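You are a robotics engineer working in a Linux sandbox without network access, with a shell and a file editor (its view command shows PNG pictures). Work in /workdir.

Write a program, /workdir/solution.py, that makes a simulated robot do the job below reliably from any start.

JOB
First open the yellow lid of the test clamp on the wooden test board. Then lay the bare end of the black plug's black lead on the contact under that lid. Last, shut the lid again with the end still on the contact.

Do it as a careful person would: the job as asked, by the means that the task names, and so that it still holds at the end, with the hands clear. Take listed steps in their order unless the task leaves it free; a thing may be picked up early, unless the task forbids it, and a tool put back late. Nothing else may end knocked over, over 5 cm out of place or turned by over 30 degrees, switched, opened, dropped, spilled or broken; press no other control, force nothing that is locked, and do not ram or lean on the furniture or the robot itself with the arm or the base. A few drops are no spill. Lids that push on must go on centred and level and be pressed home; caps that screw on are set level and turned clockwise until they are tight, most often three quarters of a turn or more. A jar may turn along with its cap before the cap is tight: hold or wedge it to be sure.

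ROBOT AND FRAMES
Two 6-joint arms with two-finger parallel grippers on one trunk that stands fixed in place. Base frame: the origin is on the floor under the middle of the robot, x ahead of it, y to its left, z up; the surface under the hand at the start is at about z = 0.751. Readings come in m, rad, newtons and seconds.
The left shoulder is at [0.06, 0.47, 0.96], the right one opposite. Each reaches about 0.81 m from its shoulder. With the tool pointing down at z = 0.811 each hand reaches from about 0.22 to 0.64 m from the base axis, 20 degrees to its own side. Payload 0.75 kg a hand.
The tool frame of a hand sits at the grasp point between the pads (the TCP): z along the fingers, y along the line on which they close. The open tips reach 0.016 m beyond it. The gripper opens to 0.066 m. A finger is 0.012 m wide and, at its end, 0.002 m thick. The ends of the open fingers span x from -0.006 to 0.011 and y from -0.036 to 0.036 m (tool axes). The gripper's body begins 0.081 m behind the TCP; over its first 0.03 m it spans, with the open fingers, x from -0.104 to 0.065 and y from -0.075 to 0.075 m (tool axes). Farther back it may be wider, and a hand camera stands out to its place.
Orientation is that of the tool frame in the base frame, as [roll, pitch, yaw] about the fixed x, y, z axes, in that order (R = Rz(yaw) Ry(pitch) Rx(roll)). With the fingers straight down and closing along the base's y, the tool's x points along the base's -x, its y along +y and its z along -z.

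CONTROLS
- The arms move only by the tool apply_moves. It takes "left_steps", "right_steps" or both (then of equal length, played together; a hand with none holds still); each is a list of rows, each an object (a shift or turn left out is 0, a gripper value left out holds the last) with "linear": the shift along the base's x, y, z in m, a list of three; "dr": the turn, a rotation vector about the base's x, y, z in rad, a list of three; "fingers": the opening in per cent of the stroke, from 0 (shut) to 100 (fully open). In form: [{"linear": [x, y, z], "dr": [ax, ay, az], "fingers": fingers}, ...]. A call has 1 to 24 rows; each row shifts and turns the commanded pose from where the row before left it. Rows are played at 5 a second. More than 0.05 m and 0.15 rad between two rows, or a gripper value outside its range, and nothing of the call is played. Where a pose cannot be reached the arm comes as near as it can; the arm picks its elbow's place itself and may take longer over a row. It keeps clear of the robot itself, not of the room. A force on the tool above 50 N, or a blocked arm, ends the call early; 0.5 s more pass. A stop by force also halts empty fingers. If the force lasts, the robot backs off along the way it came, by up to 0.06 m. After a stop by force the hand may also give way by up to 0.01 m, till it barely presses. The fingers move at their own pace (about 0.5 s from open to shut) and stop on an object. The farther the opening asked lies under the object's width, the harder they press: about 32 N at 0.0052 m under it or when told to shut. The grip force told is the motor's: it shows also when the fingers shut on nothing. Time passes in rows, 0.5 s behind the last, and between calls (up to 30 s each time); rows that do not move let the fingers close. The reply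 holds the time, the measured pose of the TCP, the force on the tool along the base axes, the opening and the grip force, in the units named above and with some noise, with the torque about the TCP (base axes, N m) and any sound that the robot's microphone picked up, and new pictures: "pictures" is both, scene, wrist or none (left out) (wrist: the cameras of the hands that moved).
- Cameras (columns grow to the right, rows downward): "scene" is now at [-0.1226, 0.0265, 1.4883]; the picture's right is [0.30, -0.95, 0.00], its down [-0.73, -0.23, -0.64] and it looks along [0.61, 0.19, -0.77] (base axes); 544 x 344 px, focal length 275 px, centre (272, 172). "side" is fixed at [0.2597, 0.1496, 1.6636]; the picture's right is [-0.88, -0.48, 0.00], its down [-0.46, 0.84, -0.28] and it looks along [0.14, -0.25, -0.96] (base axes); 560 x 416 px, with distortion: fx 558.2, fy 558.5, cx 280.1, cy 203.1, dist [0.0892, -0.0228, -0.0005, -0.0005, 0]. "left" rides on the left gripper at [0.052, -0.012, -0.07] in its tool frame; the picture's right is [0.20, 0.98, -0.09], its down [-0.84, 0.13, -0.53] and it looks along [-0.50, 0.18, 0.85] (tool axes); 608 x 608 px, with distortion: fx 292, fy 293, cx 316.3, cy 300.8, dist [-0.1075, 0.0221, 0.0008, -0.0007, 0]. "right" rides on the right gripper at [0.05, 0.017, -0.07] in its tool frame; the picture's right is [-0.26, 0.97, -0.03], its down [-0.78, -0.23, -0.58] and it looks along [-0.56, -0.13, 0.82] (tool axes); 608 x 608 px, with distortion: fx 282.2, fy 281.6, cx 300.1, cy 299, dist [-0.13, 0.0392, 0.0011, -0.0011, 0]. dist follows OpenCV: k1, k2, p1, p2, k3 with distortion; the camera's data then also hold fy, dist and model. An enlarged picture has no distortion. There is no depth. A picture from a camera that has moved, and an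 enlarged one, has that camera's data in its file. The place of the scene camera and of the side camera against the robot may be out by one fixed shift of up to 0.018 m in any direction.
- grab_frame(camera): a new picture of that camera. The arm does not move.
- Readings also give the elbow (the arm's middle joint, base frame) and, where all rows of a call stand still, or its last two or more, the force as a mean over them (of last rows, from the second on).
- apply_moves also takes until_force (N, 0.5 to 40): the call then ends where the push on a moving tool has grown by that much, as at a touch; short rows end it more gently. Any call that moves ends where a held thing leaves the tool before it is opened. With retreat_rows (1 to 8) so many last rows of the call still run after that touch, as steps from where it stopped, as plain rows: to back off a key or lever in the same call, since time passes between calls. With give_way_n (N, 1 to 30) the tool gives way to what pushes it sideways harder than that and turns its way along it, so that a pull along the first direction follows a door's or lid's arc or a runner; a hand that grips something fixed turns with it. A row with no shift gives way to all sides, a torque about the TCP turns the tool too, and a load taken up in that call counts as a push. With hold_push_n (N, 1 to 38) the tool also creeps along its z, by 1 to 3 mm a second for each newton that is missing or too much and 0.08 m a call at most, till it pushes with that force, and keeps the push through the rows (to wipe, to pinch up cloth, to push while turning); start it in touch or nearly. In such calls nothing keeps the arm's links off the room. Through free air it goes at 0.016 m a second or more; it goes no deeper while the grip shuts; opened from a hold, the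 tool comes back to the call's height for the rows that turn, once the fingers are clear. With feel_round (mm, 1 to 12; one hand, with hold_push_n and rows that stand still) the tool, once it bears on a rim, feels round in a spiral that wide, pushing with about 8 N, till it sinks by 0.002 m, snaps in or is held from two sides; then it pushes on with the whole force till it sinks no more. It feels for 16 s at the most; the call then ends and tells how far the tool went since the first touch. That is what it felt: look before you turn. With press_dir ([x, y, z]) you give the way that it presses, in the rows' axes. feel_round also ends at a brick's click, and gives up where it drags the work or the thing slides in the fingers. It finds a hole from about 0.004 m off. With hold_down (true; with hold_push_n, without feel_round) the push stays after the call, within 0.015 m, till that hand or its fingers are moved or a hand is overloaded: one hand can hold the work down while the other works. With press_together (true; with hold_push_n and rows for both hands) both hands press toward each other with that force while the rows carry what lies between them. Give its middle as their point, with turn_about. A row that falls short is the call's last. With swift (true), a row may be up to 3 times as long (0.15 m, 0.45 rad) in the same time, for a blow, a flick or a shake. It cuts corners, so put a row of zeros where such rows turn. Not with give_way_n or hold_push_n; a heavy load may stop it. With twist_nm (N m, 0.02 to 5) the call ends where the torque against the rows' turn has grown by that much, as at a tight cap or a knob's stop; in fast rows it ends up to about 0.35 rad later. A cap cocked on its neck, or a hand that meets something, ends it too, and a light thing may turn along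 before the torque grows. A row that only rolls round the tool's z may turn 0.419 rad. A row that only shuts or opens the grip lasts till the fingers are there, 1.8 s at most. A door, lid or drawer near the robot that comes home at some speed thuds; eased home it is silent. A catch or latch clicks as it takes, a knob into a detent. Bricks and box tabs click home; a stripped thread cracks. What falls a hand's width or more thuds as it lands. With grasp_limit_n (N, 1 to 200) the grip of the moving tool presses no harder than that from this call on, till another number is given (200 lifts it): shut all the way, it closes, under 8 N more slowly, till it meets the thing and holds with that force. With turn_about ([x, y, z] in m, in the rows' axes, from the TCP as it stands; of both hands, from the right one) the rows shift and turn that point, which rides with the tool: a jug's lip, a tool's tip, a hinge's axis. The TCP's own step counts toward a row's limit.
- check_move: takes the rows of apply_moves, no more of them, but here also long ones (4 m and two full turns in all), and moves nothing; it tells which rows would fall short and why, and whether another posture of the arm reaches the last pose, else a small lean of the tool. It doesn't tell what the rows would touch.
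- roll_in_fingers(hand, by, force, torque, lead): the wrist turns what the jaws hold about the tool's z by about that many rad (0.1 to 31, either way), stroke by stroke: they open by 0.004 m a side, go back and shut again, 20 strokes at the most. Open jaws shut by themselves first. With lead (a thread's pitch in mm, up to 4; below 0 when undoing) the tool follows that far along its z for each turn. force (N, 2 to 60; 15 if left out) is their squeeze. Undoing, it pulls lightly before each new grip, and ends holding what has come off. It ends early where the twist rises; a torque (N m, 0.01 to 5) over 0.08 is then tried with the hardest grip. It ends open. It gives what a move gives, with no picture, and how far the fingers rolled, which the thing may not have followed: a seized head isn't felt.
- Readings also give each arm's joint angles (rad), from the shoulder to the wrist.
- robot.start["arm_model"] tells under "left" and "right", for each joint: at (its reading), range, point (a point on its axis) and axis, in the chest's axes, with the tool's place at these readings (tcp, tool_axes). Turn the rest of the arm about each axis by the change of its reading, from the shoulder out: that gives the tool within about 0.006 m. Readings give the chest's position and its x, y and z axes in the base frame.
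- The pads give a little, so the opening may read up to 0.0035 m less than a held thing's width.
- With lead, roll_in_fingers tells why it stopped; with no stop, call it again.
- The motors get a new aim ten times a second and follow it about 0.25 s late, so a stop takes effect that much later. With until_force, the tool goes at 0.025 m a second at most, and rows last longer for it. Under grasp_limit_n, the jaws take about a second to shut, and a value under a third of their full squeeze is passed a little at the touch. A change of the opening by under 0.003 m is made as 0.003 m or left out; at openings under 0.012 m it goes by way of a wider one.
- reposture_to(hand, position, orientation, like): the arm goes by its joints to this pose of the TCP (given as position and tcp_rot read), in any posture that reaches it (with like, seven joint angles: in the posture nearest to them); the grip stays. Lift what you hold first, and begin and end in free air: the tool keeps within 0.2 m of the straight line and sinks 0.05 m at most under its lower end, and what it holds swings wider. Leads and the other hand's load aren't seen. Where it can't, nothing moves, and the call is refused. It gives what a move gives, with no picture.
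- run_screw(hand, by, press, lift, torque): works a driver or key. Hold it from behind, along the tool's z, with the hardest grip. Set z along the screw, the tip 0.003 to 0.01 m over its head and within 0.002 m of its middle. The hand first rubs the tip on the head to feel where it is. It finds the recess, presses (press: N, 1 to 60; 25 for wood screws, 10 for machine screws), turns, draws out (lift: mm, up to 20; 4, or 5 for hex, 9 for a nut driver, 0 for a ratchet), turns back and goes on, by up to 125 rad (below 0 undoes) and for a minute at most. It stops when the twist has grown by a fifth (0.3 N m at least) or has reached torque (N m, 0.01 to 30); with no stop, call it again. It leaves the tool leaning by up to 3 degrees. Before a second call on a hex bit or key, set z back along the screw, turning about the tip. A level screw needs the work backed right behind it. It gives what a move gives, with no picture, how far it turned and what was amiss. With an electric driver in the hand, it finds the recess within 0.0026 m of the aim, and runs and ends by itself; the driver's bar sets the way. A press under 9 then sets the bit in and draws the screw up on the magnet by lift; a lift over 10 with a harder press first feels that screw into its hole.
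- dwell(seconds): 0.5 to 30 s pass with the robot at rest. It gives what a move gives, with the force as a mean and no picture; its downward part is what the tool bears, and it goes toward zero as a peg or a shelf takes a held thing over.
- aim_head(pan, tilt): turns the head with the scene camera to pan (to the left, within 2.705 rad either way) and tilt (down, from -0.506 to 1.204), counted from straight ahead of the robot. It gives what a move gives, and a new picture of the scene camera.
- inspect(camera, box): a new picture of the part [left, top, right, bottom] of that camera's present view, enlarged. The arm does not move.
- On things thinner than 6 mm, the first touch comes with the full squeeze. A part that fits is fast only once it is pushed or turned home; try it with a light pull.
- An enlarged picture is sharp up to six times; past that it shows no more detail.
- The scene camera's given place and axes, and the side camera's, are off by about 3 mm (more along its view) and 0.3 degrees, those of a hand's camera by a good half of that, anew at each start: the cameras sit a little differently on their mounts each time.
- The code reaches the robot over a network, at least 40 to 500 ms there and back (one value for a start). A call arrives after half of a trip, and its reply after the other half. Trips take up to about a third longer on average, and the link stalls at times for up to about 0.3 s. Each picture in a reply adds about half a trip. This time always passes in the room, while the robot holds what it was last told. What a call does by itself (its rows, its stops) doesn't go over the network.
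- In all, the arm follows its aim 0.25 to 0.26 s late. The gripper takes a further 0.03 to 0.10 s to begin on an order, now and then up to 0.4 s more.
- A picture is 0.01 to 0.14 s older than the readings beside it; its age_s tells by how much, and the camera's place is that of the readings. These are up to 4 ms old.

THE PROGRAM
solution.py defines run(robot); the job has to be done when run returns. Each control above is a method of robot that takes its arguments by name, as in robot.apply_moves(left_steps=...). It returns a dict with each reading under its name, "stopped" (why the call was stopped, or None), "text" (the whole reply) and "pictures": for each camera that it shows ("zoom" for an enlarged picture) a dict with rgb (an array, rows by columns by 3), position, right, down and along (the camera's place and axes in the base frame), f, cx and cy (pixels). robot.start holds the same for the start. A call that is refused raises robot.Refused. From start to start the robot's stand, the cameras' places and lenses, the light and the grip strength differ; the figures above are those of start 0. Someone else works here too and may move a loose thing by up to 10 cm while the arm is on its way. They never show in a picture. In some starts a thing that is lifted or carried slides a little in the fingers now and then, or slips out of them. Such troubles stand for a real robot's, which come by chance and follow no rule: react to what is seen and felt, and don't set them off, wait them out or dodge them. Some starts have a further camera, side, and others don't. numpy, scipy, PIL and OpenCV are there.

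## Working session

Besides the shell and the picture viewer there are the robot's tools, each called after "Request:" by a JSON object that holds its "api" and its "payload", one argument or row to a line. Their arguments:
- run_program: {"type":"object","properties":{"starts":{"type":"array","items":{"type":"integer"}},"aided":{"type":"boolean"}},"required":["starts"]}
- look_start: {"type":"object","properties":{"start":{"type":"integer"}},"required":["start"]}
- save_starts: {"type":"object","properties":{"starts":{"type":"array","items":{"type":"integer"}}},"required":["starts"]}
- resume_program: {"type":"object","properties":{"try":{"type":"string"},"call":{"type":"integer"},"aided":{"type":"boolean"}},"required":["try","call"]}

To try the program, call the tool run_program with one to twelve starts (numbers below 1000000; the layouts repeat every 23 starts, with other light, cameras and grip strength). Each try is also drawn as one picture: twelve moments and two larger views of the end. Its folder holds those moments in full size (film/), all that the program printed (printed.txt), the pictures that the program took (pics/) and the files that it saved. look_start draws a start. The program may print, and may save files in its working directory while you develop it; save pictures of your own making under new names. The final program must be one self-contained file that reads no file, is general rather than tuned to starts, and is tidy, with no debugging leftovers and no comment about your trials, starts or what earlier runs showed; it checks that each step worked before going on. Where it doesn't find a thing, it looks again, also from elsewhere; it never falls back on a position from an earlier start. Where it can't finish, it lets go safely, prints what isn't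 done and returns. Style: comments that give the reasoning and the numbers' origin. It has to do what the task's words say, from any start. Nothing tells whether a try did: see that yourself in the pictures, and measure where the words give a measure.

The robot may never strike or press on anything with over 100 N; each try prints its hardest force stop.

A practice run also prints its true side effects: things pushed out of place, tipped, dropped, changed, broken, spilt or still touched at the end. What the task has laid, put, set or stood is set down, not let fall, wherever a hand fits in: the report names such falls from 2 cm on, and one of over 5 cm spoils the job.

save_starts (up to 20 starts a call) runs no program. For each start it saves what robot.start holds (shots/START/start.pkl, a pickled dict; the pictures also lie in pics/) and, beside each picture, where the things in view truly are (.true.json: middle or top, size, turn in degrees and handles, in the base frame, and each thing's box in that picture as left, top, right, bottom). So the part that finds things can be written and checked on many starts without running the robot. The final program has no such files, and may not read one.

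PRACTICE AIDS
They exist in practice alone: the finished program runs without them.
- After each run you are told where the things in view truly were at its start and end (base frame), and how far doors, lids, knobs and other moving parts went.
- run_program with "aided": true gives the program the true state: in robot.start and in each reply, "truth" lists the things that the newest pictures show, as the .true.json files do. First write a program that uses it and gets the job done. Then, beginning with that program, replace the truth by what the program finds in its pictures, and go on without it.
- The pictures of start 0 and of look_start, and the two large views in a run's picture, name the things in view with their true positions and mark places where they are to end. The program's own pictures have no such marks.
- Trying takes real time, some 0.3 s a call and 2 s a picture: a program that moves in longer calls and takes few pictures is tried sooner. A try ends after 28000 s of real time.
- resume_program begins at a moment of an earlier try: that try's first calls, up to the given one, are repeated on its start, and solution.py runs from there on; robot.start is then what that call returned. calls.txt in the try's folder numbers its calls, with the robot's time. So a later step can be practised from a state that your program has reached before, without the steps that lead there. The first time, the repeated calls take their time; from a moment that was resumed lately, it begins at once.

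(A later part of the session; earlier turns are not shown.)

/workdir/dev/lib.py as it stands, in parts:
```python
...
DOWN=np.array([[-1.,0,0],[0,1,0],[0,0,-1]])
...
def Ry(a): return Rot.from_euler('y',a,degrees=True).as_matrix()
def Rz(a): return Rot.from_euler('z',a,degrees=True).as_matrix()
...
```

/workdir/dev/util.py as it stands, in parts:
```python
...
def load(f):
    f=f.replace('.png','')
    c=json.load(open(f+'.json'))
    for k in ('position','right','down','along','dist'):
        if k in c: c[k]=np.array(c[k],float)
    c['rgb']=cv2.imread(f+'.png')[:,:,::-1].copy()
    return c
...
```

```bash
cd /workdir; ls runs/005_start0 runs/005_start0/*/ | head -30; cat > dev/kin.py <<'E'
from util import *
class Kin:
    def __init__(s,st,side):
        m=st['arm_model'][side];k=[0,1,3,4,5,6]
        s.q0=np.array(m['at'])[k];s.pt=np.array(m['point'])[k]+[0,0,st['chest position'][2]];s.ax=np.array(m['axis'])[k];s.ax/=np.linalg.norm(s.ax,axis=1)[:,None]
        s.tcp=np.array(m['tcp'])+[0,0,st['chest position'][2]];s.R=Rot.from_matrix(np.array(m['tool_axes']).T).as_matrix()
    def fk(s,q):
        R=np.eye(3);t=np.zeros(3);A=[];P=[]
        for i in range(6):
            A.append(R@s.ax[i]);P.append(R@s.pt[i]+t)
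            Q=cv2.Rodrigues(s.ax[i]*(q[i]-s.q0[i]))[0];t=t+R@(s.pt[i]-Q@s.pt[i]);R=R@Q
        p=R@s.tcp+t;A=np.array(A)
        return p,R@s.R,np.vstack([np.cross(A,p-np.array(P)).T,A.T])
    def ik(s,p,R,q):
        q=q.copy()
        for i in range(20):
            a,B,J=s.fk(q);e=np.r_[p-a,Rot.from_matrix(R@B.T).as_rotvec()]
            q+=np.linalg.solve(J.T@J+1e-6*np.eye(6),J.T@e)
        return q
E
cat > dev/t1.py <<'E'
from kin import *
np.set_printoptions(linewidth=200,suppress=True,precision=1)
import glob
for f in sorted(glob.glob('runs/005_start*/**/log.pkl',recursive=True)):
    L=pickle.load(open(f,'rb'));K=Kin(L[0]['r'],'right');qp=None;D=[];T=[];DQ=[]
    for i,l in enumerate(L):
        r=l['r'];q=np.array(r['right_joint angles'])[[0,1,3,4,5,6]];p,R,J=K.fk(q)
        Rm=Rot.from_euler('xyz',r['right_tcp_rot']).as_matrix()
        qm=K.ik(np.array(r['right_position']),Rm,q);qc=K.ik(l['cp'],l['cR'],q)
        tau=J.T@np.r_[r['right_force'],r['right_wrist_torque']]
        if qp is None:qp=qm
        if 'start0' in f and i<60:print(i,'fk',(p-r['right_position'])*1000,'dq',((qm-qp)*1000).round().astype(int),'lag',(qc-qm)*1000,'tau',tau)
        D.append(qc-qm);T.append(tau);DQ.append(qm-qp);qp=qm
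    D=np.array(D);T=np.array(T);DQ=np.array(DQ)
    for j in range(6):
        a=np.polyfit(D[:,j],T[:,j],1);u=DQ[:,j]>.02;d=DQ[:,j]<-.02
        print(j,'kp %.1f off %.2f res %.2f'%(a[0],a[1],np.std(np.polyval(a,D[:,j])-T[:,j])),'lag+ %.1f %.1f lag- %.1f %.1f'%(D[u,j].mean()*1e3,D[u,j].std()*1e3,D[d,j].mean()*1e3,D[d,j].std()*1e3))
E
python3 dev/t1.py
```

```text
runs/005_start0:
calls.txt
film
film.png
log.pkl
pics
printed.txt
solution.py

runs/005_start0/film/:
00_0s.png
01_18s.png
02_29s.png
03_47s.png
04_65s.png
05_81s.png
06_92s.png
07_110s.png
08_134s.png
09_159s.png
10_177s.png
11_203s.png

runs/005_start0/pics/:
000_left.json
000_left.png
000_right.json
000_right.png
000_scene.json
000_scene.png
0 fk [-0.2 -0.4 -0.1] dq [0 0 0 0 0 0] lag [0. 0. 0. 0. 0. 0.] tau [ 0.1 -0.2 -0.1 -0.  -0.  -0.1]
1 fk [-0.4  0.3 -0.1] dq [-130  170  213 -250 -895 -296] lag [  3.6  16.5  -5.9 -31.5   0.4  30.6] tau [ 0.5 -3.5 -2.8  0.  -0.6  0.1]
2 fk [-0.4  0.4 -0.2] dq [ 0  0  2 -6 -6  1] lag [  3.8  16.3  -7.5 -25.6   6.4  29.8] tau [ 0.2 -3.9 -3.  -0.1 -0.7  0. ]
3 fk [-0.4  0.4 -0.3] dq [ 0 -1  3  2 -2 -4] lag [  4.2  17.1 -10.9 -27.7   8.5  33.4] tau [ 0.4 -3.  -2.7 -0.  -0.7  0.1]
4 fk [-0.1  0.2  0.2] dq [-4  8 -4  0  0 -1] lag [  3.   18.2 -23.1 -19.7  14.   22.1] tau [ 0.1  0.8  4.9  0.2  2.5 -0. ]
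5 fk [ 0.6 -0.6 -0.3] dq [ -5   7 -13  13   3 -18] lag [  2.9  20.2 -26.8 -24.5  16.7  27.7] tau [ 0.7  0.5  4.8  0.3  2.3 -0. ]
6 fk [-0.4  0.5 -0. ] dq [ -6  11 -21   9   8 -14] lag [  3.4  18.  -22.8 -25.8  14.8  29.5] tau [ 0.1  1.   5.1  0.2  2.5 -0.1]
7 fk [-0.3  0.1 -0.3] dq [ -3   8 -14   3   5  -4] lag [  1.2  19.1 -25.5 -21.3  15.6  21.6] tau [ 0.2  1.   5.   0.2  2.5 -0.1]
8 fk [-0.5  0.2 -1.1] dq [ -6   8 -14  10   5 -16] lag [  2.2  21.  -28.7 -23.6  17.2  26.1] tau [ 0.2  1.   5.   0.2  2.5 -0.1]
9 fk [ 0.5 -0.5  0.4] dq [ -5  12 -20   7   7 -11] lag [  2.3  18.6 -26.4 -23.7  17.2  26.2] tau [ 0.2  0.7  5.   0.2  2.6 -0. ]
10 fk [-0.3  0.4 -0.7] dq [ -5   9 -15   7   5 -11] lag [  2.6  19.  -28.8 -23.4  19.1  25.9] tau [ 0.5  0.9  5.2  0.2  2.7 -0.1]
11 fk [ 0.2 -0.2 -0.6] dq [ 0  0  1 -5  1  7] lag [  7.6   9.5 -11.9 -25.7  10.9  29.6] tau [-0.  -1.7 -2.8 -0.1 -1.2  0.1]
12 fk [-0.2 -0.  -0.4] dq [  5   1  13 -10  -1  15] lag [  7.4  -1.6  -7.7 -22.6   5.6  25.9] tau [ 0.7 -1.7 -3.6 -0.  -1.5  0. ]
13 fk [-0.1 -0.3  0. ] dq [ 5  0 17 -3 -7  7] lag [  7.7 -11.5  -7.5 -27.2   6.1  30.8] tau [-0.4 -1.5 -4.6 -0.2 -2.1  0.1]
14 fk [-0.4 -0.2 -0.3] dq [ 3  0 13 -5 -4  9] lag [  9.3 -21.   -3.1 -29.7   3.4  33.7] tau [ 0.   0.3 -4.4 -0.1 -2.4  0.1]
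15 fk [ 0.  -0.4 -0.8] dq [  6  -2  18 -11  -6  15] lag [  8.3 -28.8  -4.1 -26.6   3.3  30.9] tau [-0.   0.7 -4.7 -0.1 -2.6  0.1]
16 fk [ 0.4 -0.3  0.4] dq [  5 -11  17  -5  -6   9] lag [  8.6 -26.8  -4.5 -29.3   3.4  33.7] tau [ 0.1  1.  -4.3 -0.2 -2.4  0. ]
17 fk [-0.3  0.  -0.1] dq [  3 -10  18  -8  -8  10] lag [ 10.7 -25.5  -6.  -29.7   6.   35.9] tau [-0.4  0.8 -4.4 -0.2 -2.4  0.1]
18 fk [ 0.1 -0.1 -0. ] dq [ 1  0  1 -1 -1  1] lag [ 10.1 -25.3  -7.  -28.8   6.8  34.5] tau [-0.3  0.8 -4.7 -0.2 -2.5  0. ]
19 fk [ 0.2 -0.3 -0.1] dq [ 8  0 -1 -6  3 12] lag [  9.2 -19.  -17.4 -26.2  10.7  30.7] tau [-0.4  3.   0.6  0.  -0.3  0. ]
20 fk [0.2 0.3 0.3] dq [ 7  0 -6 -1  4  6] lag [  8.9 -12.6 -22.9 -28.9  13.9  32.7] tau [-0.4  4.   3.7  0.2  1.1  0.1]
21 fk [ 0.3 -0.1  0.1] dq [  7   0 -12  -4   6   8] lag [  8.4  -5.6 -23.  -28.6  14.4  32.8] tau [-0.5  2.9  3.8  0.2  1.4  0.1]
22 fk [-0.1  0.3  0.1] dq [ 6  0 -9 -7  5 10] lag [  8.9   1.6 -26.2 -24.9  16.1  30.4] tau [-1.1  2.2  4.3  0.1  1.8  0.1]
23 fk [-0.3  0.  -0.4] dq [  6   0 -13  -4   8   9] lag [  9.4   8.6 -25.5 -23.8  15.5  29.1] tau [-1.1  1.9  4.6  0.2  2.1  0.1]
24 fk [ 0.1 -0.1 -0.2] dq [  8   0 -15  -6   7  12] lag [  8.1  16.1 -23.7 -20.6  16.1  24.7] tau [-1.   0.4  4.6  0.2  2.4  0. ]
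25 fk [ 0.1 -0.1 -0.4] dq [  6   5 -11   1   7   3] lag [  8.6  18.8 -25.5 -24.3  16.5  28.3] tau [-1.9  0.6  4.6  0.1  2.5  0.1]
26 fk [ 0.1 -0.2  0.1] dq [ 1  1 -2 -2  1  0] lag [  1.2  10.2 -10.4 -19.8   7.9  20.9] tau [ 0.7 -2.2 -1.6 -0.1 -0.4 -0.1]
27 fk [ 0.  -0.2  0. ] dq [-7  0 10  1 -6 -7] lag [  1.6   3.1  -7.7 -18.1   6.3  20.8] tau [ 1.1 -2.  -3.5 -0.1 -1.4 -0. ]
28 fk [ 0.1 -0.5 -0.1] dq [-6  0 16  2 -8 -6] lag [  1.1  -3.8 -11.3 -17.3   7.1  19.2] tau [ 1.1 -1.2 -3.8 -0.1 -1.8 -0. ]
29 fk [-0.2  0.1  0. ] dq [-6  0  9  4 -4 -7] lag [  0.3 -11.   -8.3 -17.8   3.8  18.4] tau [ 1.2 -0.2 -3.9 -0.1 -2.1 -0.1]
30 fk [ 0.1 -0.1  0.3] dq [ -8   0  11   5 -10 -11] lag [  0.9 -17.3  -7.3 -19.6   6.5  20.9] tau [ 1.2  0.1 -4.  -0.  -2.2  0. ]
31 fk [ 0.  -0.3  0. ] dq [ -7   0  14   8  -7 -13] lag [  1.3 -24.3  -9.4 -23.8   7.1  25.5] tau [ 1.1  1.5 -3.9 -0.1 -2.4 -0. ]
32 fk [-0.  -0.2 -0.2] dq [-6 -8 11 -1 -6 -3] lag [  0.2 -23.4  -8.5 -19.1   6.1  20. ] tau [ 1.   1.3 -4.2 -0.1 -2.5 -0.1]
33 fk [-0.2 -0.1 -0.2] dq [ 0  0 -1  0  0 -1] lag [  0.7 -23.7  -8.  -19.6   6.   20.9] tau [ 1.3  1.  -4.2 -0.1 -2.4 -0.1]
34 fk [-0.3  0.2 -0.1] dq [ 0 -5  0  4  1 -4] lag [  1.  -25.8 -11.2 -18.5  14.9  19.4] tau [ 0.8  2.2 -2.8 -0.  -2.4 -0.1]
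35 fk [-0.2  0.3  0.5] dq [ 0 -8  0  5  8 -5] lag [  1.3 -24.7 -14.8 -18.5  16.3  19.3] tau [ 1.1  2.5 -1.5  0.1 -1.8 -0. ]
36 fk [-0.1 -0.1 -0.4] dq [-1 -5  1  7 11 -9] lag [  2.8 -26.3 -19.5 -20.7  15.9  23.4] tau [ 0.3  4.3  1.5  0.1 -0.3 -0.1]
37 fk [ 0.3 -0.   0.3] dq [ 0 -8 -2  4 12 -4] lag [  2.5 -25.1 -21.1 -20.   13.9  22.4] tau [-0.   5.3  3.1  0.1  0.4 -0. ]
38 fk [-0.3 -0.4 -0.5] dq [ 0 -7 -2  2 10 -1] lag [  2.3 -24.3 -22.7 -17.7  14.3  18.3] tau [ 0.1  4.8  2.7  0.1  0.3 -0.1]
39 fk [ 0.1 -0.1  0. ] dq [ -1  -4  -8   8  13 -11] lag [  2.8 -26.6 -18.9 -21.7  11.5  24. ] tau [ 0.8  5.5  3.4  0.3  0.5 -0.1]
40 fk [-0.1 -0.1  0.2] dq [ 0 -7 -1  0  6  1] lag [  2.7 -26.4 -21.9 -17.3  15.5  18. ] tau [ 0.1  4.8  3.   0.1  0.4 -0. ]
41 fk [0.3 0.2 0.7] dq [ 0  0 -1  0  1  0] lag [  2.7 -20.1 -16.7 -21.5   4.4  23. ] tau [ 0.4  2.8  0.5  0.2 -0.1  0.1]
42 fk [0.5 0.3 0.8] dq [ 0  0  0 -2 -9  1] lag [  2.6 -13.8 -12.1 -24.1   3.4  26.6] tau [ 0.4  1.1 -1.2  0.1 -0.6  0.1]
43 fk [0.1 0.2 0.7] dq [ 0  1 -2 -4 -9  3] lag [  3.1  -8.   -6.3 -24.6   2.1  29.1] tau [ 0.1 -0.4 -3.1 -0.1 -1.5  0. ]
44 fk [-0.4 -0.1  0. ] dq [  0   0   4  -4 -11   5] lag [  3.2  -1.4  -6.7 -25.3   3.3  28.9] tau [ 0.2 -1.6 -3.4 -0.  -1.4  0.1]
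45 fk [-0.   0.2  0.6] dq [ 0  0  2 -4 -9  4] lag [  3.3   5.4  -5.  -25.9   2.2  29.9] tau [ 0.3 -2.3 -3.5 -0.1 -1.3  0.1]
46 fk [0.  0.3 0.6] dq [  0   0   9  -4 -13   4] lag [  3.8  12.7 -10.1 -27.    5.5  31.7] tau [ 0.4 -3.  -3.4 -0.  -1.1  0.1]
47 fk [0.1 0.3 0.6] dq [ 0  2  1 -6 -9  7] lag [  3.7  18.1  -7.9 -26.2   5.   30.4] tau [ 0.3 -3.6 -2.8 -0.  -0.6  0. ]
48 fk [0.3 0.5 0.9] dq [ 0  1 -1  0  0  0] lag [  3.6  17.5  -7.3 -26.1   5.   30.3] tau [ 0.  -2.8 -2.4 -0.1 -0.5  0. ]
49 fk [-0.4 -0.1 -0.5] dq [ -35   76  -52   62   70 -185] lag [  4.7  19.7 -21.2 -32.3   8.7  33.5] tau [ 0.1  0.8  5.1  0.2  2.6 -0. ]
50 fk [ 0.5 -0.3 -0.3] dq [ 26  -1 -17  52 -14 213] lag [  8.9 -21.6 -22.3 -24.2   2.3  32.3] tau [-0.4  4.2  3.3 -0.1  1.3 -0.1]
51 fk [-0.3 -0.1  0.1] dq [ -65  -12  -37  -10  115 -208] lag [  5.3 -25.9 -20.2 -27.1  11.1  23.3] tau [0.4 4.7 3.  0.3 0.4 0.1]
52 fk [ 0.1 -0.2 -0.3] dq [  85    2  126 -152 -151  187] lag [  9.8  -7.1  -8.3 -31.2   1.2  38.4] tau [-0.  -1.  -4.4 -0.3 -2.   0. ]
53 fk [-0.2 -0.1  0. ] dq [ -76  -78  -20  321    3 -279] lag [  1.7 -25.7 -22.6 -23.5  10.7  27.5] tau [ 0.5  5.   3.   0.   0.5 -0.1]
54 fk [-0.  -0.3 -0.2] dq [  26   57   11 -226 -104  266] lag [  9.7  22.  -16.4 -40.7  12.1  40.2] tau [-0.4 -3.7 -3.  -0.1 -0.7  0. ]
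55 fk [ 0.2 -0.6 -0.5] dq [  91    0 -124  -84  238   90] lag [  5.7 -14.8 -23.5 -14.6  13.1  15.2] tau [-0.5  3.9  3.1  0.1  0.8 -0. ]
56 fk [0.2 0.1 0.2] dq [ -93  -20  203  103 -330 -164] lag [  1.1 -24.4  -6.3 -32.9   1.7  33.2] tau [ 1.2  1.7 -3.8 -0.1 -2.  -0.1]
57 fk [-0.3  0.2 -0.4] dq [ 121   -4 -154 -114  376  248] lag [  6.  -10.4 -29.2  -6.8  20.8   7.9] tau [-0.5  3.7  3.5  0.3  1.   0. ]
58 fk [ 0.2 -0.8 -0.1] dq [ -89  -45  217 -121 -336   86] lag [  1.3 -22.5  -5.8 -30.4  -0.8  33.3] tau [ 0.9  1.6 -3.7 -0.  -2.   0.1]
59 fk [0.3 0.1 0.1] dq [   29    20  -173  1103   317 -1914] lag [ 12.1   7.8  -7.  -15.7 -21.1  12.2] tau [ 0.7 -0.1  4.2 -0.7  2.3 -0. ]
0 kp -111.1 off 0.92 res 0.79 lag+ 11.1 3.1 lag- 4.6 2.1
1 kp -55.8 off 0.34 res 1.75 lag+ 14.1 7.0 lag- -25.2 9.4
2 kp -208.9 off -0.97 res 2.96 lag+ 4.8 8.5 lag- -12.5 8.3
3 kp 7.9 off 0.17 res 0.28 lag+ -18.3 9.1 lag- -24.7 7.8
4 kp 17.3 off -0.10 res 1.96 lag+ -8.8 17.1 lag- -16.5 17.8
5 kp 2.7 off -0.06 res 0.05 lag+ 23.8 8.8 lag- 15.7 10.6
0 kp -96.3 off 0.66 res 0.84 lag+ 10.6 2.9 lag- 2.3 2.8
1 kp -58.0 off 0.29 res 1.73 lag+ 14.2 6.4 lag- -25.2 9.1
2 kp -258.1 off -0.54 res 2.81 lag+ 5.4 8.3 lag- -11.6 7.3
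3 kp 13.7 off 0.25 res 0.28 lag+ -14.9 11.7 lag- -20.2 6.0
4 kp 24.3 off 0.06 res 2.04 lag+ -6.4 13.8 lag- -16.4 14.3
5 kp 2.7 off -0.05 res 0.05 lag+ 19.8 7.2 lag- 13.1 12.7
```

```bash
cd /workdir; cat > dev/t1.py <<'E'
from kin import *
from scipy.optimize import least_squares
np.set_printoptions(linewidth=200,suppress=True,precision=1)
import glob
for f in sorted(glob.glob('runs/005_start*/**/log.pkl',recursive=True)):
    L=pickle.load(open(f,'rb'));K=Kin(L[0]['r'],'right');Q=[];C=[];Js=[]
    for i,l in enumerate(L):
        r=l['r'];q=np.array(r['right_joint angles'])[[0,1,3,4,5,6]];p,R,J=K.fk(q)
        Rm=Rot.from_euler('xyz',r['right_tcp_rot']).as_matrix()
        Q.append(K.ik(np.array(r['right_position']),Rm,q));C.append(K.ik(l['cp'],l['cR'],q));Js.append(J)
    def res(x,show=False):
        out=[]
        for i in range(1,len(L)):
            off=np.linalg.solve(Js[i],np.r_[x[:3],L[i]['cR']@x[3:6]])
            qc=C[i]+off+x[12:18];q=np.clip(Q[i-1],qc-x[6:12],qc+x[6:12])
            out.append((Js[i]@(q-Q[i]))*[1000,1000,1000,200,200,200])
            if show and i%4==0: print(i,(Q[i]*1).round(2),((Q[i]-Q[i-1])*1000).round(),(qc-Q[i])*1000)
        return np.r_[np.ravel(out),x[12:18]*300]
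    s=least_squares(res,np.r_[np.zeros(6),.004,.02,.01,.003,.004,.003,np.zeros(6)],x_scale=1e-3,loss='soft_l1')
    print(s.x.reshape(3,6)*1000,s.fun[:-6].reshape(-1,6).std(0),L[0]['r']['right_tcp_rot'])
res(s.x,True)
E
python3 dev/t1.py
```

```text
[[ -1.6  -0.3  12.4 -17.5 -17.8   1.3]
 [  3.6  21.5   7.7   2.7   4.9   3.4]
 [ -1.4  36.5  -2.5  -2.2  -1.4  -0.2]] [0.5 0.5 1.  0.4 0.5 0.3] [-3.134, -0.009, -3.14]
[[ -1.1  -0.6  11.7 -14.2 -17.    1.6]
 [  3.6  21.2   8.4   2.7   4.8   3.9]
 [ -0.1  36.   -4.3  -0.8   1.4  -1.1]] [0.6 0.6 1.1 0.4 0.5 0.5] [-3.135, -0.009, -3.14]
4 [ 0.6  0.5  1.6 -0.3  0.5  0.5] [ -4.   7.  -1.   3.   0. -10.] [-5.3 18.5 -0.1  5.2 -8.7 -9.6]
8 [ 0.6  0.5  1.6 -0.2  0.5  0.4] [ -7.  10. -15.  11.   3. -16.] [-4.5 20.3 -6.9  0.3  2.5 -3.4]
12 [ 0.6  0.6  1.5 -0.2  0.6  0.4] [ 2.  0. 19. -3. -5.  5.] [ 3.9  0.9  8.7 -5.7 -6.1  7.6]
16 [ 0.6  0.6  1.6 -0.2  0.5  0.5] [  6. -11.  18.  -8.  -6.  13.] [  2.3 -23.1  11.5  -6.1  -8.    6.1]
20 [ 0.6  0.5  1.6 -0.3  0.5  0.5] [ 7. -1. -9. -9.  4. 13.] [ 2.4 -6.8 -4.8 -1.2  0.6  1.5]
24 [ 0.7  0.5  1.6 -0.3  0.6  0.5] [ 7.  0. -9. -6.  6. 12.] [ 3.9 21.  -8.6 -3.5  3.4  4.6]
28 [ 0.7  0.5  1.6 -0.3  0.6  0.5] [ -7.   0.  13.   5.  -8. -10.] [-1.5 -0.4  9.1 -1.7 -4.7  1.4]
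32 [ 0.6  0.5  1.6 -0.3  0.5  0.5] [-7. -2. 10.  5. -6. -9.] [ -3.4 -25.8  10.1  -1.   -3.   -1.3]
36 [ 0.6  0.5  1.6 -0.2  0.5  0.5] [-0. -7. -0.  5.  8. -6.] [ -2.3 -22.5  -2.5  -1.9   4.1   0.9]
40 [ 0.6  0.5  1.6 -0.2  0.6  0.4] [-0. -6. -6.  5. 12. -6.] [ -1.2 -20.   -9.4  -0.9   4.1   0.4]
44 [ 0.6  0.5  1.6 -0.2  0.6  0.5] [  0.  -1.   2.  -9. -12.  11.] [-0.3  6.7  4.5 -1.2 -2.6  1.8]
48 [ 0.6  0.5  1.6 -0.2  0.5  0.5] [ 0.  0.  1. -2. -3.  2.] [-0.4 22.3  4.9 -5.5 -5.2  6.8]
52 [ 0.6  0.6  1.6 -0.3  0.5  0.5] [  82.   -3.  127. -154. -156.  189.] [ 3.  -0.8  6.2 -3.6 -7.   5.3]
56 [ 0.6  0.5  1.7 -0.2  0.3  0.4] [ -89.  -27.  202.  110. -323. -174.] [ -2.5 -19.9  10.8 -13.6  -9.2  14. ]
60 [ 0.6  0.5  1.6  0.7  0.7 -1.2] [-1.  2. -3.  4.  4. -5.] [ 5.6 20.2 -7.5 -1.1  2.6  4.4]
64 [ 0.6  0.5  1.6  0.7  0.7 -1.2] [ -3.  10. -18.  -6.   7.   2.] [-3.5 20.2 -7.8 -2.5  5.4  5.6]
68 [ 0.6  0.6  1.5  0.7  0.8 -1.2] [ -4.  10. -20.  -5.  10.   4.] [-3.8 20.6 -8.  -2.8  3.7  5.7]
72 [ 0.6  0.6  1.5  0.7  0.7 -1.2] [ 4.  1. 16.  4. -9. -3.] [  5.2 -18.8  10.4   0.4  -4.7   3.3]
76 [ 0.7  0.5  1.6  0.7  0.7 -1.2] [ 0. -0.  0.  0. -0. -0.] [  2.6 -20.4   3.   -1.3  -1.5   2.9]
80 [ 0.7  0.5  1.6  0.7  0.7 -1.2] [  7.   1. -15.  -6.   0.  14.] [ 3.4  6.6 -6.5 -2.9 -2.5  6.6]
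84 [ 0.7  0.5  1.5  0.6  0.7 -1.1] [ 0.  1. -1. -1.  1. -1.] [-1.9 13.6  0.9  0.8  0.6  1.5]
88 [ 0.7  0.5  1.6  0.7  0.7 -1.2] [ -8.   0.  16.   8.  -0. -16.] [ -1.6 -16.7   5.7   0.5  -2.7   2.9]
92 [ 0.7  0.5  1.6  0.7  0.7 -1.2] [-0. -8. -1. -3.  3.  4.] [ -2.7 -21.5   5.4  -3.9   4.9   6.1]
96 [ 0.7  0.5  1.6  0.7  0.8 -1.2] [-1. -6. -6. -7. 12.  9.] [ -1.5 -23.6  -5.3  -5.4   1.4   8.4]
100 [ 0.7  0.5  1.6  0.6  0.8 -1.2] [ 0.  1. -2.  6. -7. -8.] [-0.5 -8.   0.6  1.  -4.3  2.5]
104 [ 0.7  0.5  1.6  0.7  0.7 -1.2] [  1.   0.   5.   8.  -9. -10.] [-0.6 17.2  6.6  0.8 -6.1  3.6]
108 [ 0.7  0.6  1.5  0.6  0.8 -1.1] [  91.   62. -213. -256.  167.  332.] [ 5.5 21.7 -7.4  3.4  1.1 -3.7]
112 [ 0.6  0.7  1.4  0.8  0.9 -1.3] [ -45.  197. -266.  -23.  218.   69.] [ -4.1  24.5 -16.1   1.2  10.5   3. ]
116 [ 0.7  0.5  1.4  0.5  0.9 -0.9] [ -82.   16. -149.    0.  144.  -28.] [ -3.8  27.1 -17.3   7.1   9.6  -5.5]
120 [0.6 0.2 1.9 0.  0.9 0. ] [-7.  0.  0.  0.  2. -1.] [-5.1 -1.9 -8.7  0.3  7.4 -7.5]
124 [0.6 0.2 1.9 0.  0.9 0. ] [ -6.  12. -19.   1.   9.  -6.] [-5.8 23.5 -8.4  1.9  2.6 -6.6]
128 [0.5 0.2 1.8 0.  0.9 0. ] [ 2. -1. 11. -1. -1.  5.] [ 4.5  4.7 11.2 -0.  -6.1  2.7]
132 [0.6 0.2 1.9 0.  0.9 0. ] [ 5. -7. 14. -1. -5.  5.] [  2.  -16.2   8.8  -1.6  -4.8   0.7]
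136 [0.6 0.2 1.9 0.  0.9 0.1] [10. -1.  1. -2. -1. 10.] [ 1.7 -2.7 -9.8 -2.7  2.4  0.9]
140 [ 0.6  0.2  1.9 -0.   0.9  0.1] [ 11.   1. -11.  -3.   5.  12.] [ 2.8 24.1 -7.9 -2.2  1.7  2.3]
144 [ 0.6  0.2  1.9 -0.   0.9  0.1] [-9.  1.  6.  3.  2. -9.] [-1.7  3.2  6.4  1.3 -4.1 -4.6]
148 [0.6 0.2 1.9 0.  0.9 0.1] [-8. -6.  5.  2.  1. -9.] [ -4.2 -15.4  11.5   1.4  -6.4  -5.3]
152 [0.6 0.2 1.9 0.  0.9 0.1] [ 0. -6. -6.  0. 15.  0.] [ -1.6 -15.2  -3.5   0.5   1.3  -2.5]
156 [0.6 0.1 1.9 0.  1.  0.1] [ 0. -8. -4. -0. 12.  0.] [ -2.  -11.9 -11.1   0.6   5.6  -2.9]
160 [0.6 0.1 1.9 0.  0.9 0.1] [ -1.  -1.   9.   2. -12.  -1.] [-1.6 12.3  4.   0.4 -4.6 -3.6]
164 [0.6 0.1 1.9 0.  0.9 0.1] [-0.  0.  0.  0. -1. -0.] [-2.1 26.4  3.9  1.6 -3.7 -4.6]
168 [0.5 0.3 1.8 0.1 1.  0. ] [-33.  -0. -17.  21.  31.  44.] [-7.5 -2.3 -9.8  6.1  7.4 -1.7]
172 [ 0.7  0.2  1.8 -0.1  0.9  0.1] [121.   3.  10.  14. -56.  31.] [ 4.6 20.8  4.8  2.2 -3.3  1.7]
```

```bash
cd /workdir; cat > dev/t1.py <<'E'
from kin import *
import glob
np.set_printoptions(linewidth=200,suppress=True,precision=2)
S=[]
for s in range(23):
    T={}
    for f in glob.glob(f'shots/{s}/pics/*.true.json'):
        for t in json.load(open(f))['things']: T[t['name']]=t
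    S.append((np.array(T['test clamp lid']['pivot'])-[0,0,.03],T['test clamp contact']['yaw']+90))
    if s<8: print(T['blackened bulb']['size'],T['black plug']['size'])
S.append((np.array([.555,.045,.75]),-5))
K=Kin(pickle.load(open('shots/0/start.pkl','rb')),'right')
def ev(name,R,tip,pts):
    Q=[]
    for O,y in S:
        q=K.q0.copy();p0,R0,_=K.fk(q)
        for P in pts:
            Rb=Rz(y)@R;p=O+Rz(y)@np.array(P)/1000-Rb@np.array(tip)
            for t in np.linspace(0,1,6)[1:]: q=K.ik(p0+t*(p-p0),Rot.from_rotvec(t*Rot.from_matrix(Rb@R0.T).as_rotvec()).as_matrix()@R0,q)
            p0,R0=p,Rb;Q.append(q)
    Q=np.array(Q);n=len(pts);print(name,'min',Q[:-n].min(0),'max',Q[:-n].max(0),'worst elbow',Q[-n:,2])
for yaw,pitch in((15,50),(25,50),(35,50),(25,45)):
    ev(f'hook {yaw} {pitch}',Rz(yaw)@Ry(-pitch)@DOWN@Rz(90),[0,-.033,.016],[(-120,0,60),(-86,0,26),(24,0,112)])
print(Rz(25)@Ry(-50)@DOWN@Rz(90))
for pitch in(20,30): ev(f'grasp {pitch}',Rz(20)@Ry(-pitch)@DOWN,[0,0,.016],[(55,-138,60),(55,-138,0)])
for yaw,pitch in((75,25),(75,35),(90,35)): ev(f'place {yaw} {pitch}',Rz(yaw)@Ry(-pitch)@DOWN,[0,0,.016],[(-46,-12,50),(-46,-12,27)])
for yaw,pitch in((70,45),(80,45),(90,45)): ev(f'fork {yaw} {pitch}',Rz(yaw)@Ry(-pitch)@DOWN,[0,-.033,.016],[(42,-15,97),(-60,-15,42)])
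E
python3 dev/t1.py
```

```text
[0.059, 0.059, 0.104] [0.034, 0.014, 0.054]
[0.059, 0.059, 0.104] [0.034, 0.014, 0.054]
[0.059, 0.059, 0.104] [0.034, 0.014, 0.054]
[0.059, 0.059, 0.104] [0.034, 0.014, 0.054]
[0.059, 0.059, 0.104] [0.034, 0.014, 0.054]
[0.059, 0.059, 0.104] [0.034, 0.014, 0.054]
[0.059, 0.059, 0.104] [0.034, 0.014, 0.054]
[0.059, 0.059, 0.104] [0.034, 0.014, 0.054]
hook 15 50 min [ 0.78  0.47  0.86 -1.56  0.49  2.54] max [ 1.26  0.93  1.94 -0.71  0.8   3.76] worst elbow [ 1.04  0.93 72.55]
hook 25 50 min [ 0.73  0.43  0.97 -1.83  0.34  2.29] max [ 1.22  0.87  2.02 -0.55  0.64  3.85] worst elbow [1.18 1.08 0.28]
hook 35 50 min [ 0.68  0.4   1.02 -2.23 -0.28 -1.39] max [1.18 0.85 2.08 2.99 0.49 4.04] worst elbow [1.28 1.19 0.58]
hook 25 45 min [ 0.72  0.42  0.82 -1.53  0.31  2.12] max [ 1.2   0.93  1.97 -0.39  0.68  3.59] worst elbow [1.1  0.99 0.32]
[[-0.42  0.58  0.69]
 [ 0.91  0.27  0.32]
 [-0.    0.77 -0.64]]
grasp 20 min [ 0.46  0.48  0.92 -0.26  0.45  0.13] max [ 0.67  1.01  1.76 -0.05  0.96  0.56] worst elbow [0.69 0.72]
grasp 30 min [ 0.47  0.44  1.19 -0.86  0.22  0.19] max [ 0.68  0.92  1.91 -0.11  0.64  1.17] worst elbow [1.02 1.03]
place 75 25 min [ 0.63  0.53  0.99  0.31  0.45 -0.95] max [ 0.83  0.95  1.74  0.46  0.89 -0.64] worst elbow [0.59 0.61]
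place 75 35 min [ 0.59  0.5   1.2   0.58  0.3  -1.48] max [ 0.8   0.89  1.87  1.06  0.68 -1.01] worst elbow [0.95 0.95]
place 90 35 min [ 0.54  0.55  1.03  0.63  0.51 -1.65] max [ 0.74  0.97  1.79  0.99  0.91 -1.27] worst elbow [0.76 0.76]
fork 70 45 min [ 0.52  0.47  1.05  0.72  0.21 -2.59] max [ 0.89  0.88  2.1   2.38  0.68 -1.06] worst elbow [0.8  1.33]
fork 80 45 min [ 0.47  0.48  0.93  0.77  0.35 -2.33] max [ 0.82  0.94  2.08  1.92  0.86 -1.23] worst elbow [0.69 1.3 ]
fork 90 45 min [ 0.43  0.51  0.75  0.78  0.49 -2.21] max [ 0.76  1.03  2.03  1.62  1.07 -1.33] worst elbow [0.44 1.23]
```

```bash
cd /workdir; mkdir -p src; cat > src/a_base.py <<'E'
import numpy as np
import cv2
from scipy import ndimage
from scipy.optimize import least_squares
from scipy.spatial.transform import Rotation

MM = 0.001

# The board's frame has its origin on the table under the middle of the lid's hinge, x from the
# tab to the hinge, y toward the bulb and z up. Its sizes were triangulated from enlarged pictures.
BOARD = np.array([[-134, -50, 0], [56, 330, 18]]) * MM
BOARD_SCREWS = np.array([[-122, -38, 19], [44, -38, 19], [-122, 318, 19], [44, 318, 19]]) * MM
CLAMP_BASE = np.array([[-83, -35, 18], [7, 35, 26]]) * MM
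CONTACT = np.array([[-80, -20, 26], [-30, 20, 27]]) * MM
TRUNKING = np.array([[11, -10, 18], [27, 330, 28]]) * MM
BULB = np.array([[-70, 77, 18], [-4, 143, 142]]) * MM
HINGE = np.array([0, 0, 30]) * MM
LID_PLATE = np.array([[-82, -33, 32], [1, 33, 42]]) * MM      # with the lid shut
LID_TAB = np.array([[-97, -15, 38], [-79, 15, 44]]) * MM
LID_OPEN = 100.0                                              # degrees, at its stop
TABLE_HEIGHT = 0.751         # from the task; only a first guess, the board's screws correct it

X, Y, Z = np.eye(3)
DOWN = np.diag([-1.0, 1.0, -1.0])       # the tool's axes with the fingers straight down


class Trouble(Exception):
    """A step can't be finished; the text says why."""


# ---------------------------------------------------------------------------------- geometry

def turn(vector):
    return cv2.Rodrigues(np.asarray(vector, float))[0]


def about(axis, degrees):
    return turn(axis * np.radians(degrees))


def turn_vector(matrix):
    return Rotation.from_matrix(matrix).as_rotvec()


def unit(vector):
    return vector / np.linalg.norm(vector)


def heading(vector):
    return np.degrees(np.arctan2(vector[1], vector[0]))


def corners(box):
    return np.array([[x, y, z] for x in box[:, 0] for y in box[:, 1] for z in box[:, 2]])


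class Pose:
    """A frame given by its origin p and its axes, the columns of R."""

    def __init__(self, p=(0, 0, 0), R=np.eye(3)):
        self.p, self.R = np.array(p, float), np.array(R, float)

    def __call__(self, points):
        return np.asarray(points) @ self.R.T + self.p

    def __matmul__(self, other):
        return Pose(self(other.p), self.R @ other.R)

    def inverse(self):
        return Pose(-self.R.T @ self.p, self.R.T)

    def shifted(self, by):
        return Pose(self.p + by, self.R)

    def nudged(self, by):
        """Shifted by the first three numbers and turned on the spot by the last three."""
        return Pose(self.p + by[:3], turn(by[3:]) @ self.R)

    def way_to(self, other):
        return np.r_[other.p - self.p, turn_vector(other.R @ self.R.T)]


def lid_pose(degrees):
    """Takes points of the shut lid to where they are with the lid opened that far."""
    return Pose(HINGE, about(Y, degrees)) @ Pose(-HINGE)


class Map:
    """A grid of square cells on a level plane of a frame: rows run along x, columns along y."""

    def __init__(self, xs, ys, z, cell, frame=Pose()):
        self.origin, self.cell, self.frame = np.array([xs[0], ys[0], z]), cell, frame
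        self.shape = (round((xs[1] - xs[0]) / cell) + 1, round((ys[1] - ys[0]) / cell) + 1)
        self.points = self.point(np.indices(self.shape).transpose(1, 2, 0))

    def point(self, cells):
        return self.frame(self.origin + np.asarray(cells) @ np.array([X, Y]) * self.cell)


class View:
    """A picture with its camera's pose: in the base frame, or in one that `frame` leads to."""

    def __init__(self, picture, frame=Pose()):
        axes = np.array([picture["right"], picture["down"], picture["along"]], float).T
        self.pose = frame @ Pose(picture["position"], Rotation.from_matrix(axes).as_matrix())
        self.rgb = np.asarray(picture["rgb"], np.float32)
        self.focal = np.array([picture["f"], picture.get("fy", picture["f"])])
        # The given centre counts from the picture's corner, arrays from the first pixel's middle.
        self.centre = np.array([picture["cx"], picture["cy"]]) - 0.5
        self.dist = np.array(picture.get("dist", np.zeros(5)), float)

    def project(self, points, pose=None):
        local = (pose or self.pose).inverse()(points)
        depth = np.maximum(local[..., 2], 1e-4)
        # Rays far outside the picture are cut short, where the lens formula would fold back.
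        x, y = np.clip(local[..., 0] / depth, -3, 3), np.clip(local[..., 1] / depth, -3, 3)
        k1, k2, p1, p2, k3 = self.dist
        rr = np.minimum(x * x + y * y, 3.0)
        bend = 1 + rr * (k1 + rr * (k2 + rr * k3))
        bent = [x * bend + 2 * p1 * x * y + p2 * (rr + 2 * x * x),
                y * bend + 2 * p2 * x * y + p1 * (rr + 2 * y * y)]
        return np.stack(bent, -1) * self.focal + self.centre

    def covers(self, points):
        pixels = self.project(points)
        return np.all((pixels >= 0) & (pixels <= np.array(self.rgb.shape[1::-1]) - 1), axis=-1)

    def colours(self, points):
        """The colours seen at a grid of points."""
        pixels = self.project(points).astype(np.float32)
        return cv2.remap(self.rgb, pixels, None, cv2.INTER_LINEAR, borderMode=cv2.BORDER_REPLICATE)

    def behind(self, points, box, frame=Pose()):
        """Which of the points lie in a box or are hidden by it."""
        into = frame.inverse()
        start = into(points)
        way = into(self.pose.p) - start + 1e-9
        first, second = (box[0] - start) / way, (box[1] - start) / way
        enters, leaves = np.minimum(first, second).max(-1), np.maximum(first, second).min(-1)
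        return (enters < leaves) & (leaves > 1e-4) & (enters < 1)


def blur(image, sigma):
    return cv2.GaussianBlur(image, (0, 0), sigma)


def peaks(score, size, count):
    """The cells of the highest local maxima of a map, best first."""
    cells = np.argwhere((score == ndimage.maximum_filter(score, size)) & (score > 0))
    return cells[np.argsort(-score[tuple(cells.T)])[:count]]


def summit(score, cell):
    """A maximum's place between the cells, from a parabola along each axis."""
    place = np.array(cell, float)
    for axis, step in enumerate(np.eye(score.ndim, dtype=int)):
        if 0 < cell[axis] < score.shape[axis] - 1:
            before, at, after = (score[tuple(cell + k * step)] for k in (-1, 0, 1))
            place[axis] += 0.5 * (after - before) / max(2 * at - before - after, 1e-9)
    return place


E
cat > src/c_arm.py <<'E'
# ---------------------------------------------------------------------------------- the arms

class Arm:
    """Moves one arm so that its readings, not merely its command, arrive at a pose.

    Friction makes each joint trail its command by a fixed angle, its play, in whichever way it
    last turned; the shoulder's play alone is a centimetre at the tool. So the command is led by
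    that play, plus an offset for the sag that is learnt from each move through free air.
    """

    JOINTS = [0, 1, 3, 4, 5, 6]           # the third of the seven readings isn't a joint
    PLAY = np.array([3.5, 21.0, 8.0, 2.7, 4.8, 3.5]) / 1000    # rad, fitted to to-and-fro moves

    def __init__(self, robot, side):
        self.robot, self.side = robot, side
        model = robot.start["arm_model"][side]
        chest = Pose(robot.start["chest position"])
        self.rest = np.array(model["at"])[self.JOINTS]
        self.limits = np.array(model["range"])[self.JOINTS]
        self.pivots = chest(np.array(model["point"])[self.JOINTS])
        self.axes = [unit(np.array(model["axis"][joint])) for joint in self.JOINTS]
        axes = Rotation.from_matrix(np.array(model["tool_axes"]).T).as_matrix()
        self.tool = chest @ Pose(model["tcp"], axes)
        self.sag = np.zeros(6)
        self.read(robot.start)
        self.start_afresh()

    def read(self, reply):
        axes = Rotation.from_euler("xyz", reply[self.side + "_tcp_rot"]).as_matrix()
        self.pose = Pose(reply[self.side + "_position"], axes)
        self.width = reply[self.side + "_gripper_width"]
        # The pose is read more finely than the joint angles, so they are refined from it.
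        angles = np.array(reply[self.side + "_joint angles"])[self.JOINTS]
        self.angles = self.angles_for(self.pose, angles)

    def start_afresh(self):
        """Take the command to stand where the arm is, as at the start or after a stop."""
        self.wanted, self.lead = self.angles, np.zeros(6)
        self.command = self.pose_at(self.angles + self.sag)[0]

    def pose_at(self, angles):
        """The tool's pose at these joint angles, and its Jacobian."""
        moved, axes, pivots = Pose(), [], []
        for axis, pivot, angle in zip(self.axes, self.pivots, angles - self.rest):
            axes.append(moved.R @ axis)
            pivots.append(moved(pivot))
            moved = moved @ Pose(pivot, turn(axis * angle)) @ Pose(-pivot)
        pose = moved @ self.tool
        return pose, np.hstack([np.cross(axes, pose.p - np.array(pivots)), axes]).T

    def angles_for(self, pose, angles):
        """The joint angles that come nearest to a pose, by damped Newton steps from `angles`."""
        for _ in range(25):
            now, jacobian = self.pose_at(angles)
            step = np.linalg.solve(jacobian.T @ jacobian + 1e-5 * np.eye(6),
                                   jacobian.T @ now.way_to(pose))
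            angles = np.clip(angles + step / max(1, np.abs(step).max() / 0.3), *self.limits.T)
            if np.abs(step).max() < 1e-5:
                break
        return angles

    def follow(self, poses, stride, fingers=None, touching=False):
        """Pass through the poses in rows of at most `stride` metres; True unless stopped.

        With `touching`, what the arm falls short is put down to the touch and not to sag.
        """
        if not touching:
            self.wanted = self.angles
        rows, start = [], self.pose_at(self.wanted)[0]
        for goal in poses:
            way = start.way_to(goal)
            count = int(max(np.linalg.norm(way[:3]) / stride, np.linalg.norm(way[3:]) / 0.1)) + 1
            for index in range(1, count + 1):
                angles = self.angles_for(start.nudged(way * index / count), self.wanted)
                # A joint that is to turn by a milliradian or more is led by all of its play.
                lead = self.lead + (angles - self.wanted) / 0.0005 * self.PLAY
                lead = np.clip(lead, -self.PLAY, self.PLAY)
                if np.abs(lead - self.lead).max() > 0.01:
                    rows += self.rows_to(self.wanted + lead)    # take up the play before moving
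                rows += self.rows_to(angles + lead)
                self.wanted, self.lead = angles, lead
            start = goal
        rows += [{"linear": [0, 0, 0]} for _ in range(2)]       # the joints creep for a moment
        if fingers is not None:
            rows[0]["fingers"] = fingers
        for first in range(0, len(rows), 24):
            reply = self.robot.apply_moves(**{self.side + "_steps": rows[first:first + 24]})
            self.read(reply)
            if reply["stopped"]:
                print(f"The {self.side} arm was stopped: {reply['stopped']}")
                self.start_afresh()
                return False
        if not touching:
            self.sag += np.clip(self.wanted - self.angles, -0.03, 0.03)
        return True

    def rows_to(self, angles):
        """Rows, within a row's limits, that take the command to these angles plus the sag."""
        goal = self.pose_at(angles + self.sag)[0]
        way, self.command = self.command.way_to(goal), goal
        count = int(max(np.linalg.norm(way[:3]) / 0.045, np.linalg.norm(way[3:]) / 0.14)) + 1
        return [{"linear": (way[:3] / count).tolist(), "dr": (way[3:] / count).tolist()}
                for _ in range(count)]


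E
cat > dev/e4.py <<'E'
def lean(yaw,pitch,roll=0): return about(Z,yaw)@about(Y,-pitch)@DOWN@about(Z,roll)
def zoomto(robot,wide,pts):
    px=wide.project(pts)+.5;lo=np.maximum(px.min(0),0);hi=np.minimum(px.max(0),wide.rgb.shape[1::-1])
    return robot.inspect(camera='scene',box=[int(lo[0]),int(lo[1]),int(hi[0]),int(hi[1])])['pictures']['zoom']
def run(robot):
    import pickle
    T={t['name']:t for t in robot.start['truth']}
    B=Pose(np.array(T['test clamp lid']['pivot'])-HINGE,about(Z,T['test clamp contact']['yaw']+90))
    R=Arm(robot,'right');L=Arm(robot,'left');D=dict(T=T,start={k:v for k,v in robot.start.items() if k!='pictures'},hand=[])
    L.follow([Pose([.28,.36,1.12],DOWN)],.04);R.follow([Pose([.3,-.36,1.12],DOWN)],.04)
    D['wide']=robot.aim_head(pan=-.1,tilt=.88)['pictures']['scene'];wide=View(D['wide'],B.inverse())
    D['board']=zoomto(robot,wide,corners(BOARD+[[-.03,-.03,0],[.03,.03,0]]))
    D['clamp']=zoomto(robot,wide,corners(np.array([[-.14,-.12,0.018],[.11,.16,.018]])))
    D['table']=zoomto(robot,wide,corners(np.array([[-.17,-.48,0.0],[.2,0,.0]])))
    out=[]
    for rot,tip,p in ((lean(20,50,-90),[0,.033,.016],(-120,0,100)),(lean(20,50,-90),[0,.033,.016],(-120,0,45)),(lean(20,50,-90),[0,.033,.016],(-30,0,110)),
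                 (lean(20,23),[0,0,.016],(50,-138,100)),(lean(20,23),[0,0,.016],(50,-138,30)),(lean(70,23),[0,0,.016],(-44,-50,100)),(lean(70,23),[0,0,.016],(-44,-65,50)),(lean(85,45),[0,0,.016],(10,-60,100)),(lean(85,45),[0,0,.016],(-80,-65,60))):
        g=B@Pose(np.array(p)*MM,rot)@Pose(-np.array(tip))
        e=[]
        for i in range(3):
            R.follow([g],.025);e.append(round(1000*np.linalg.norm(R.pose.p-g.p),1))
        out.append(e)
        r=robot.grab_frame(camera='right')
        D['hand'].append(dict(pic=r['pictures']['right'],p=R.pose.p,R=R.pose.R,q=R.angles,tip=tip))
    print(np.array(out).T,list(r))
    pickle.dump(D,open('d.pkl','wb'))
E
cat src/a_base.py src/c_arm.py dev/e4.py > solution.py
```

```text
(no output)
```

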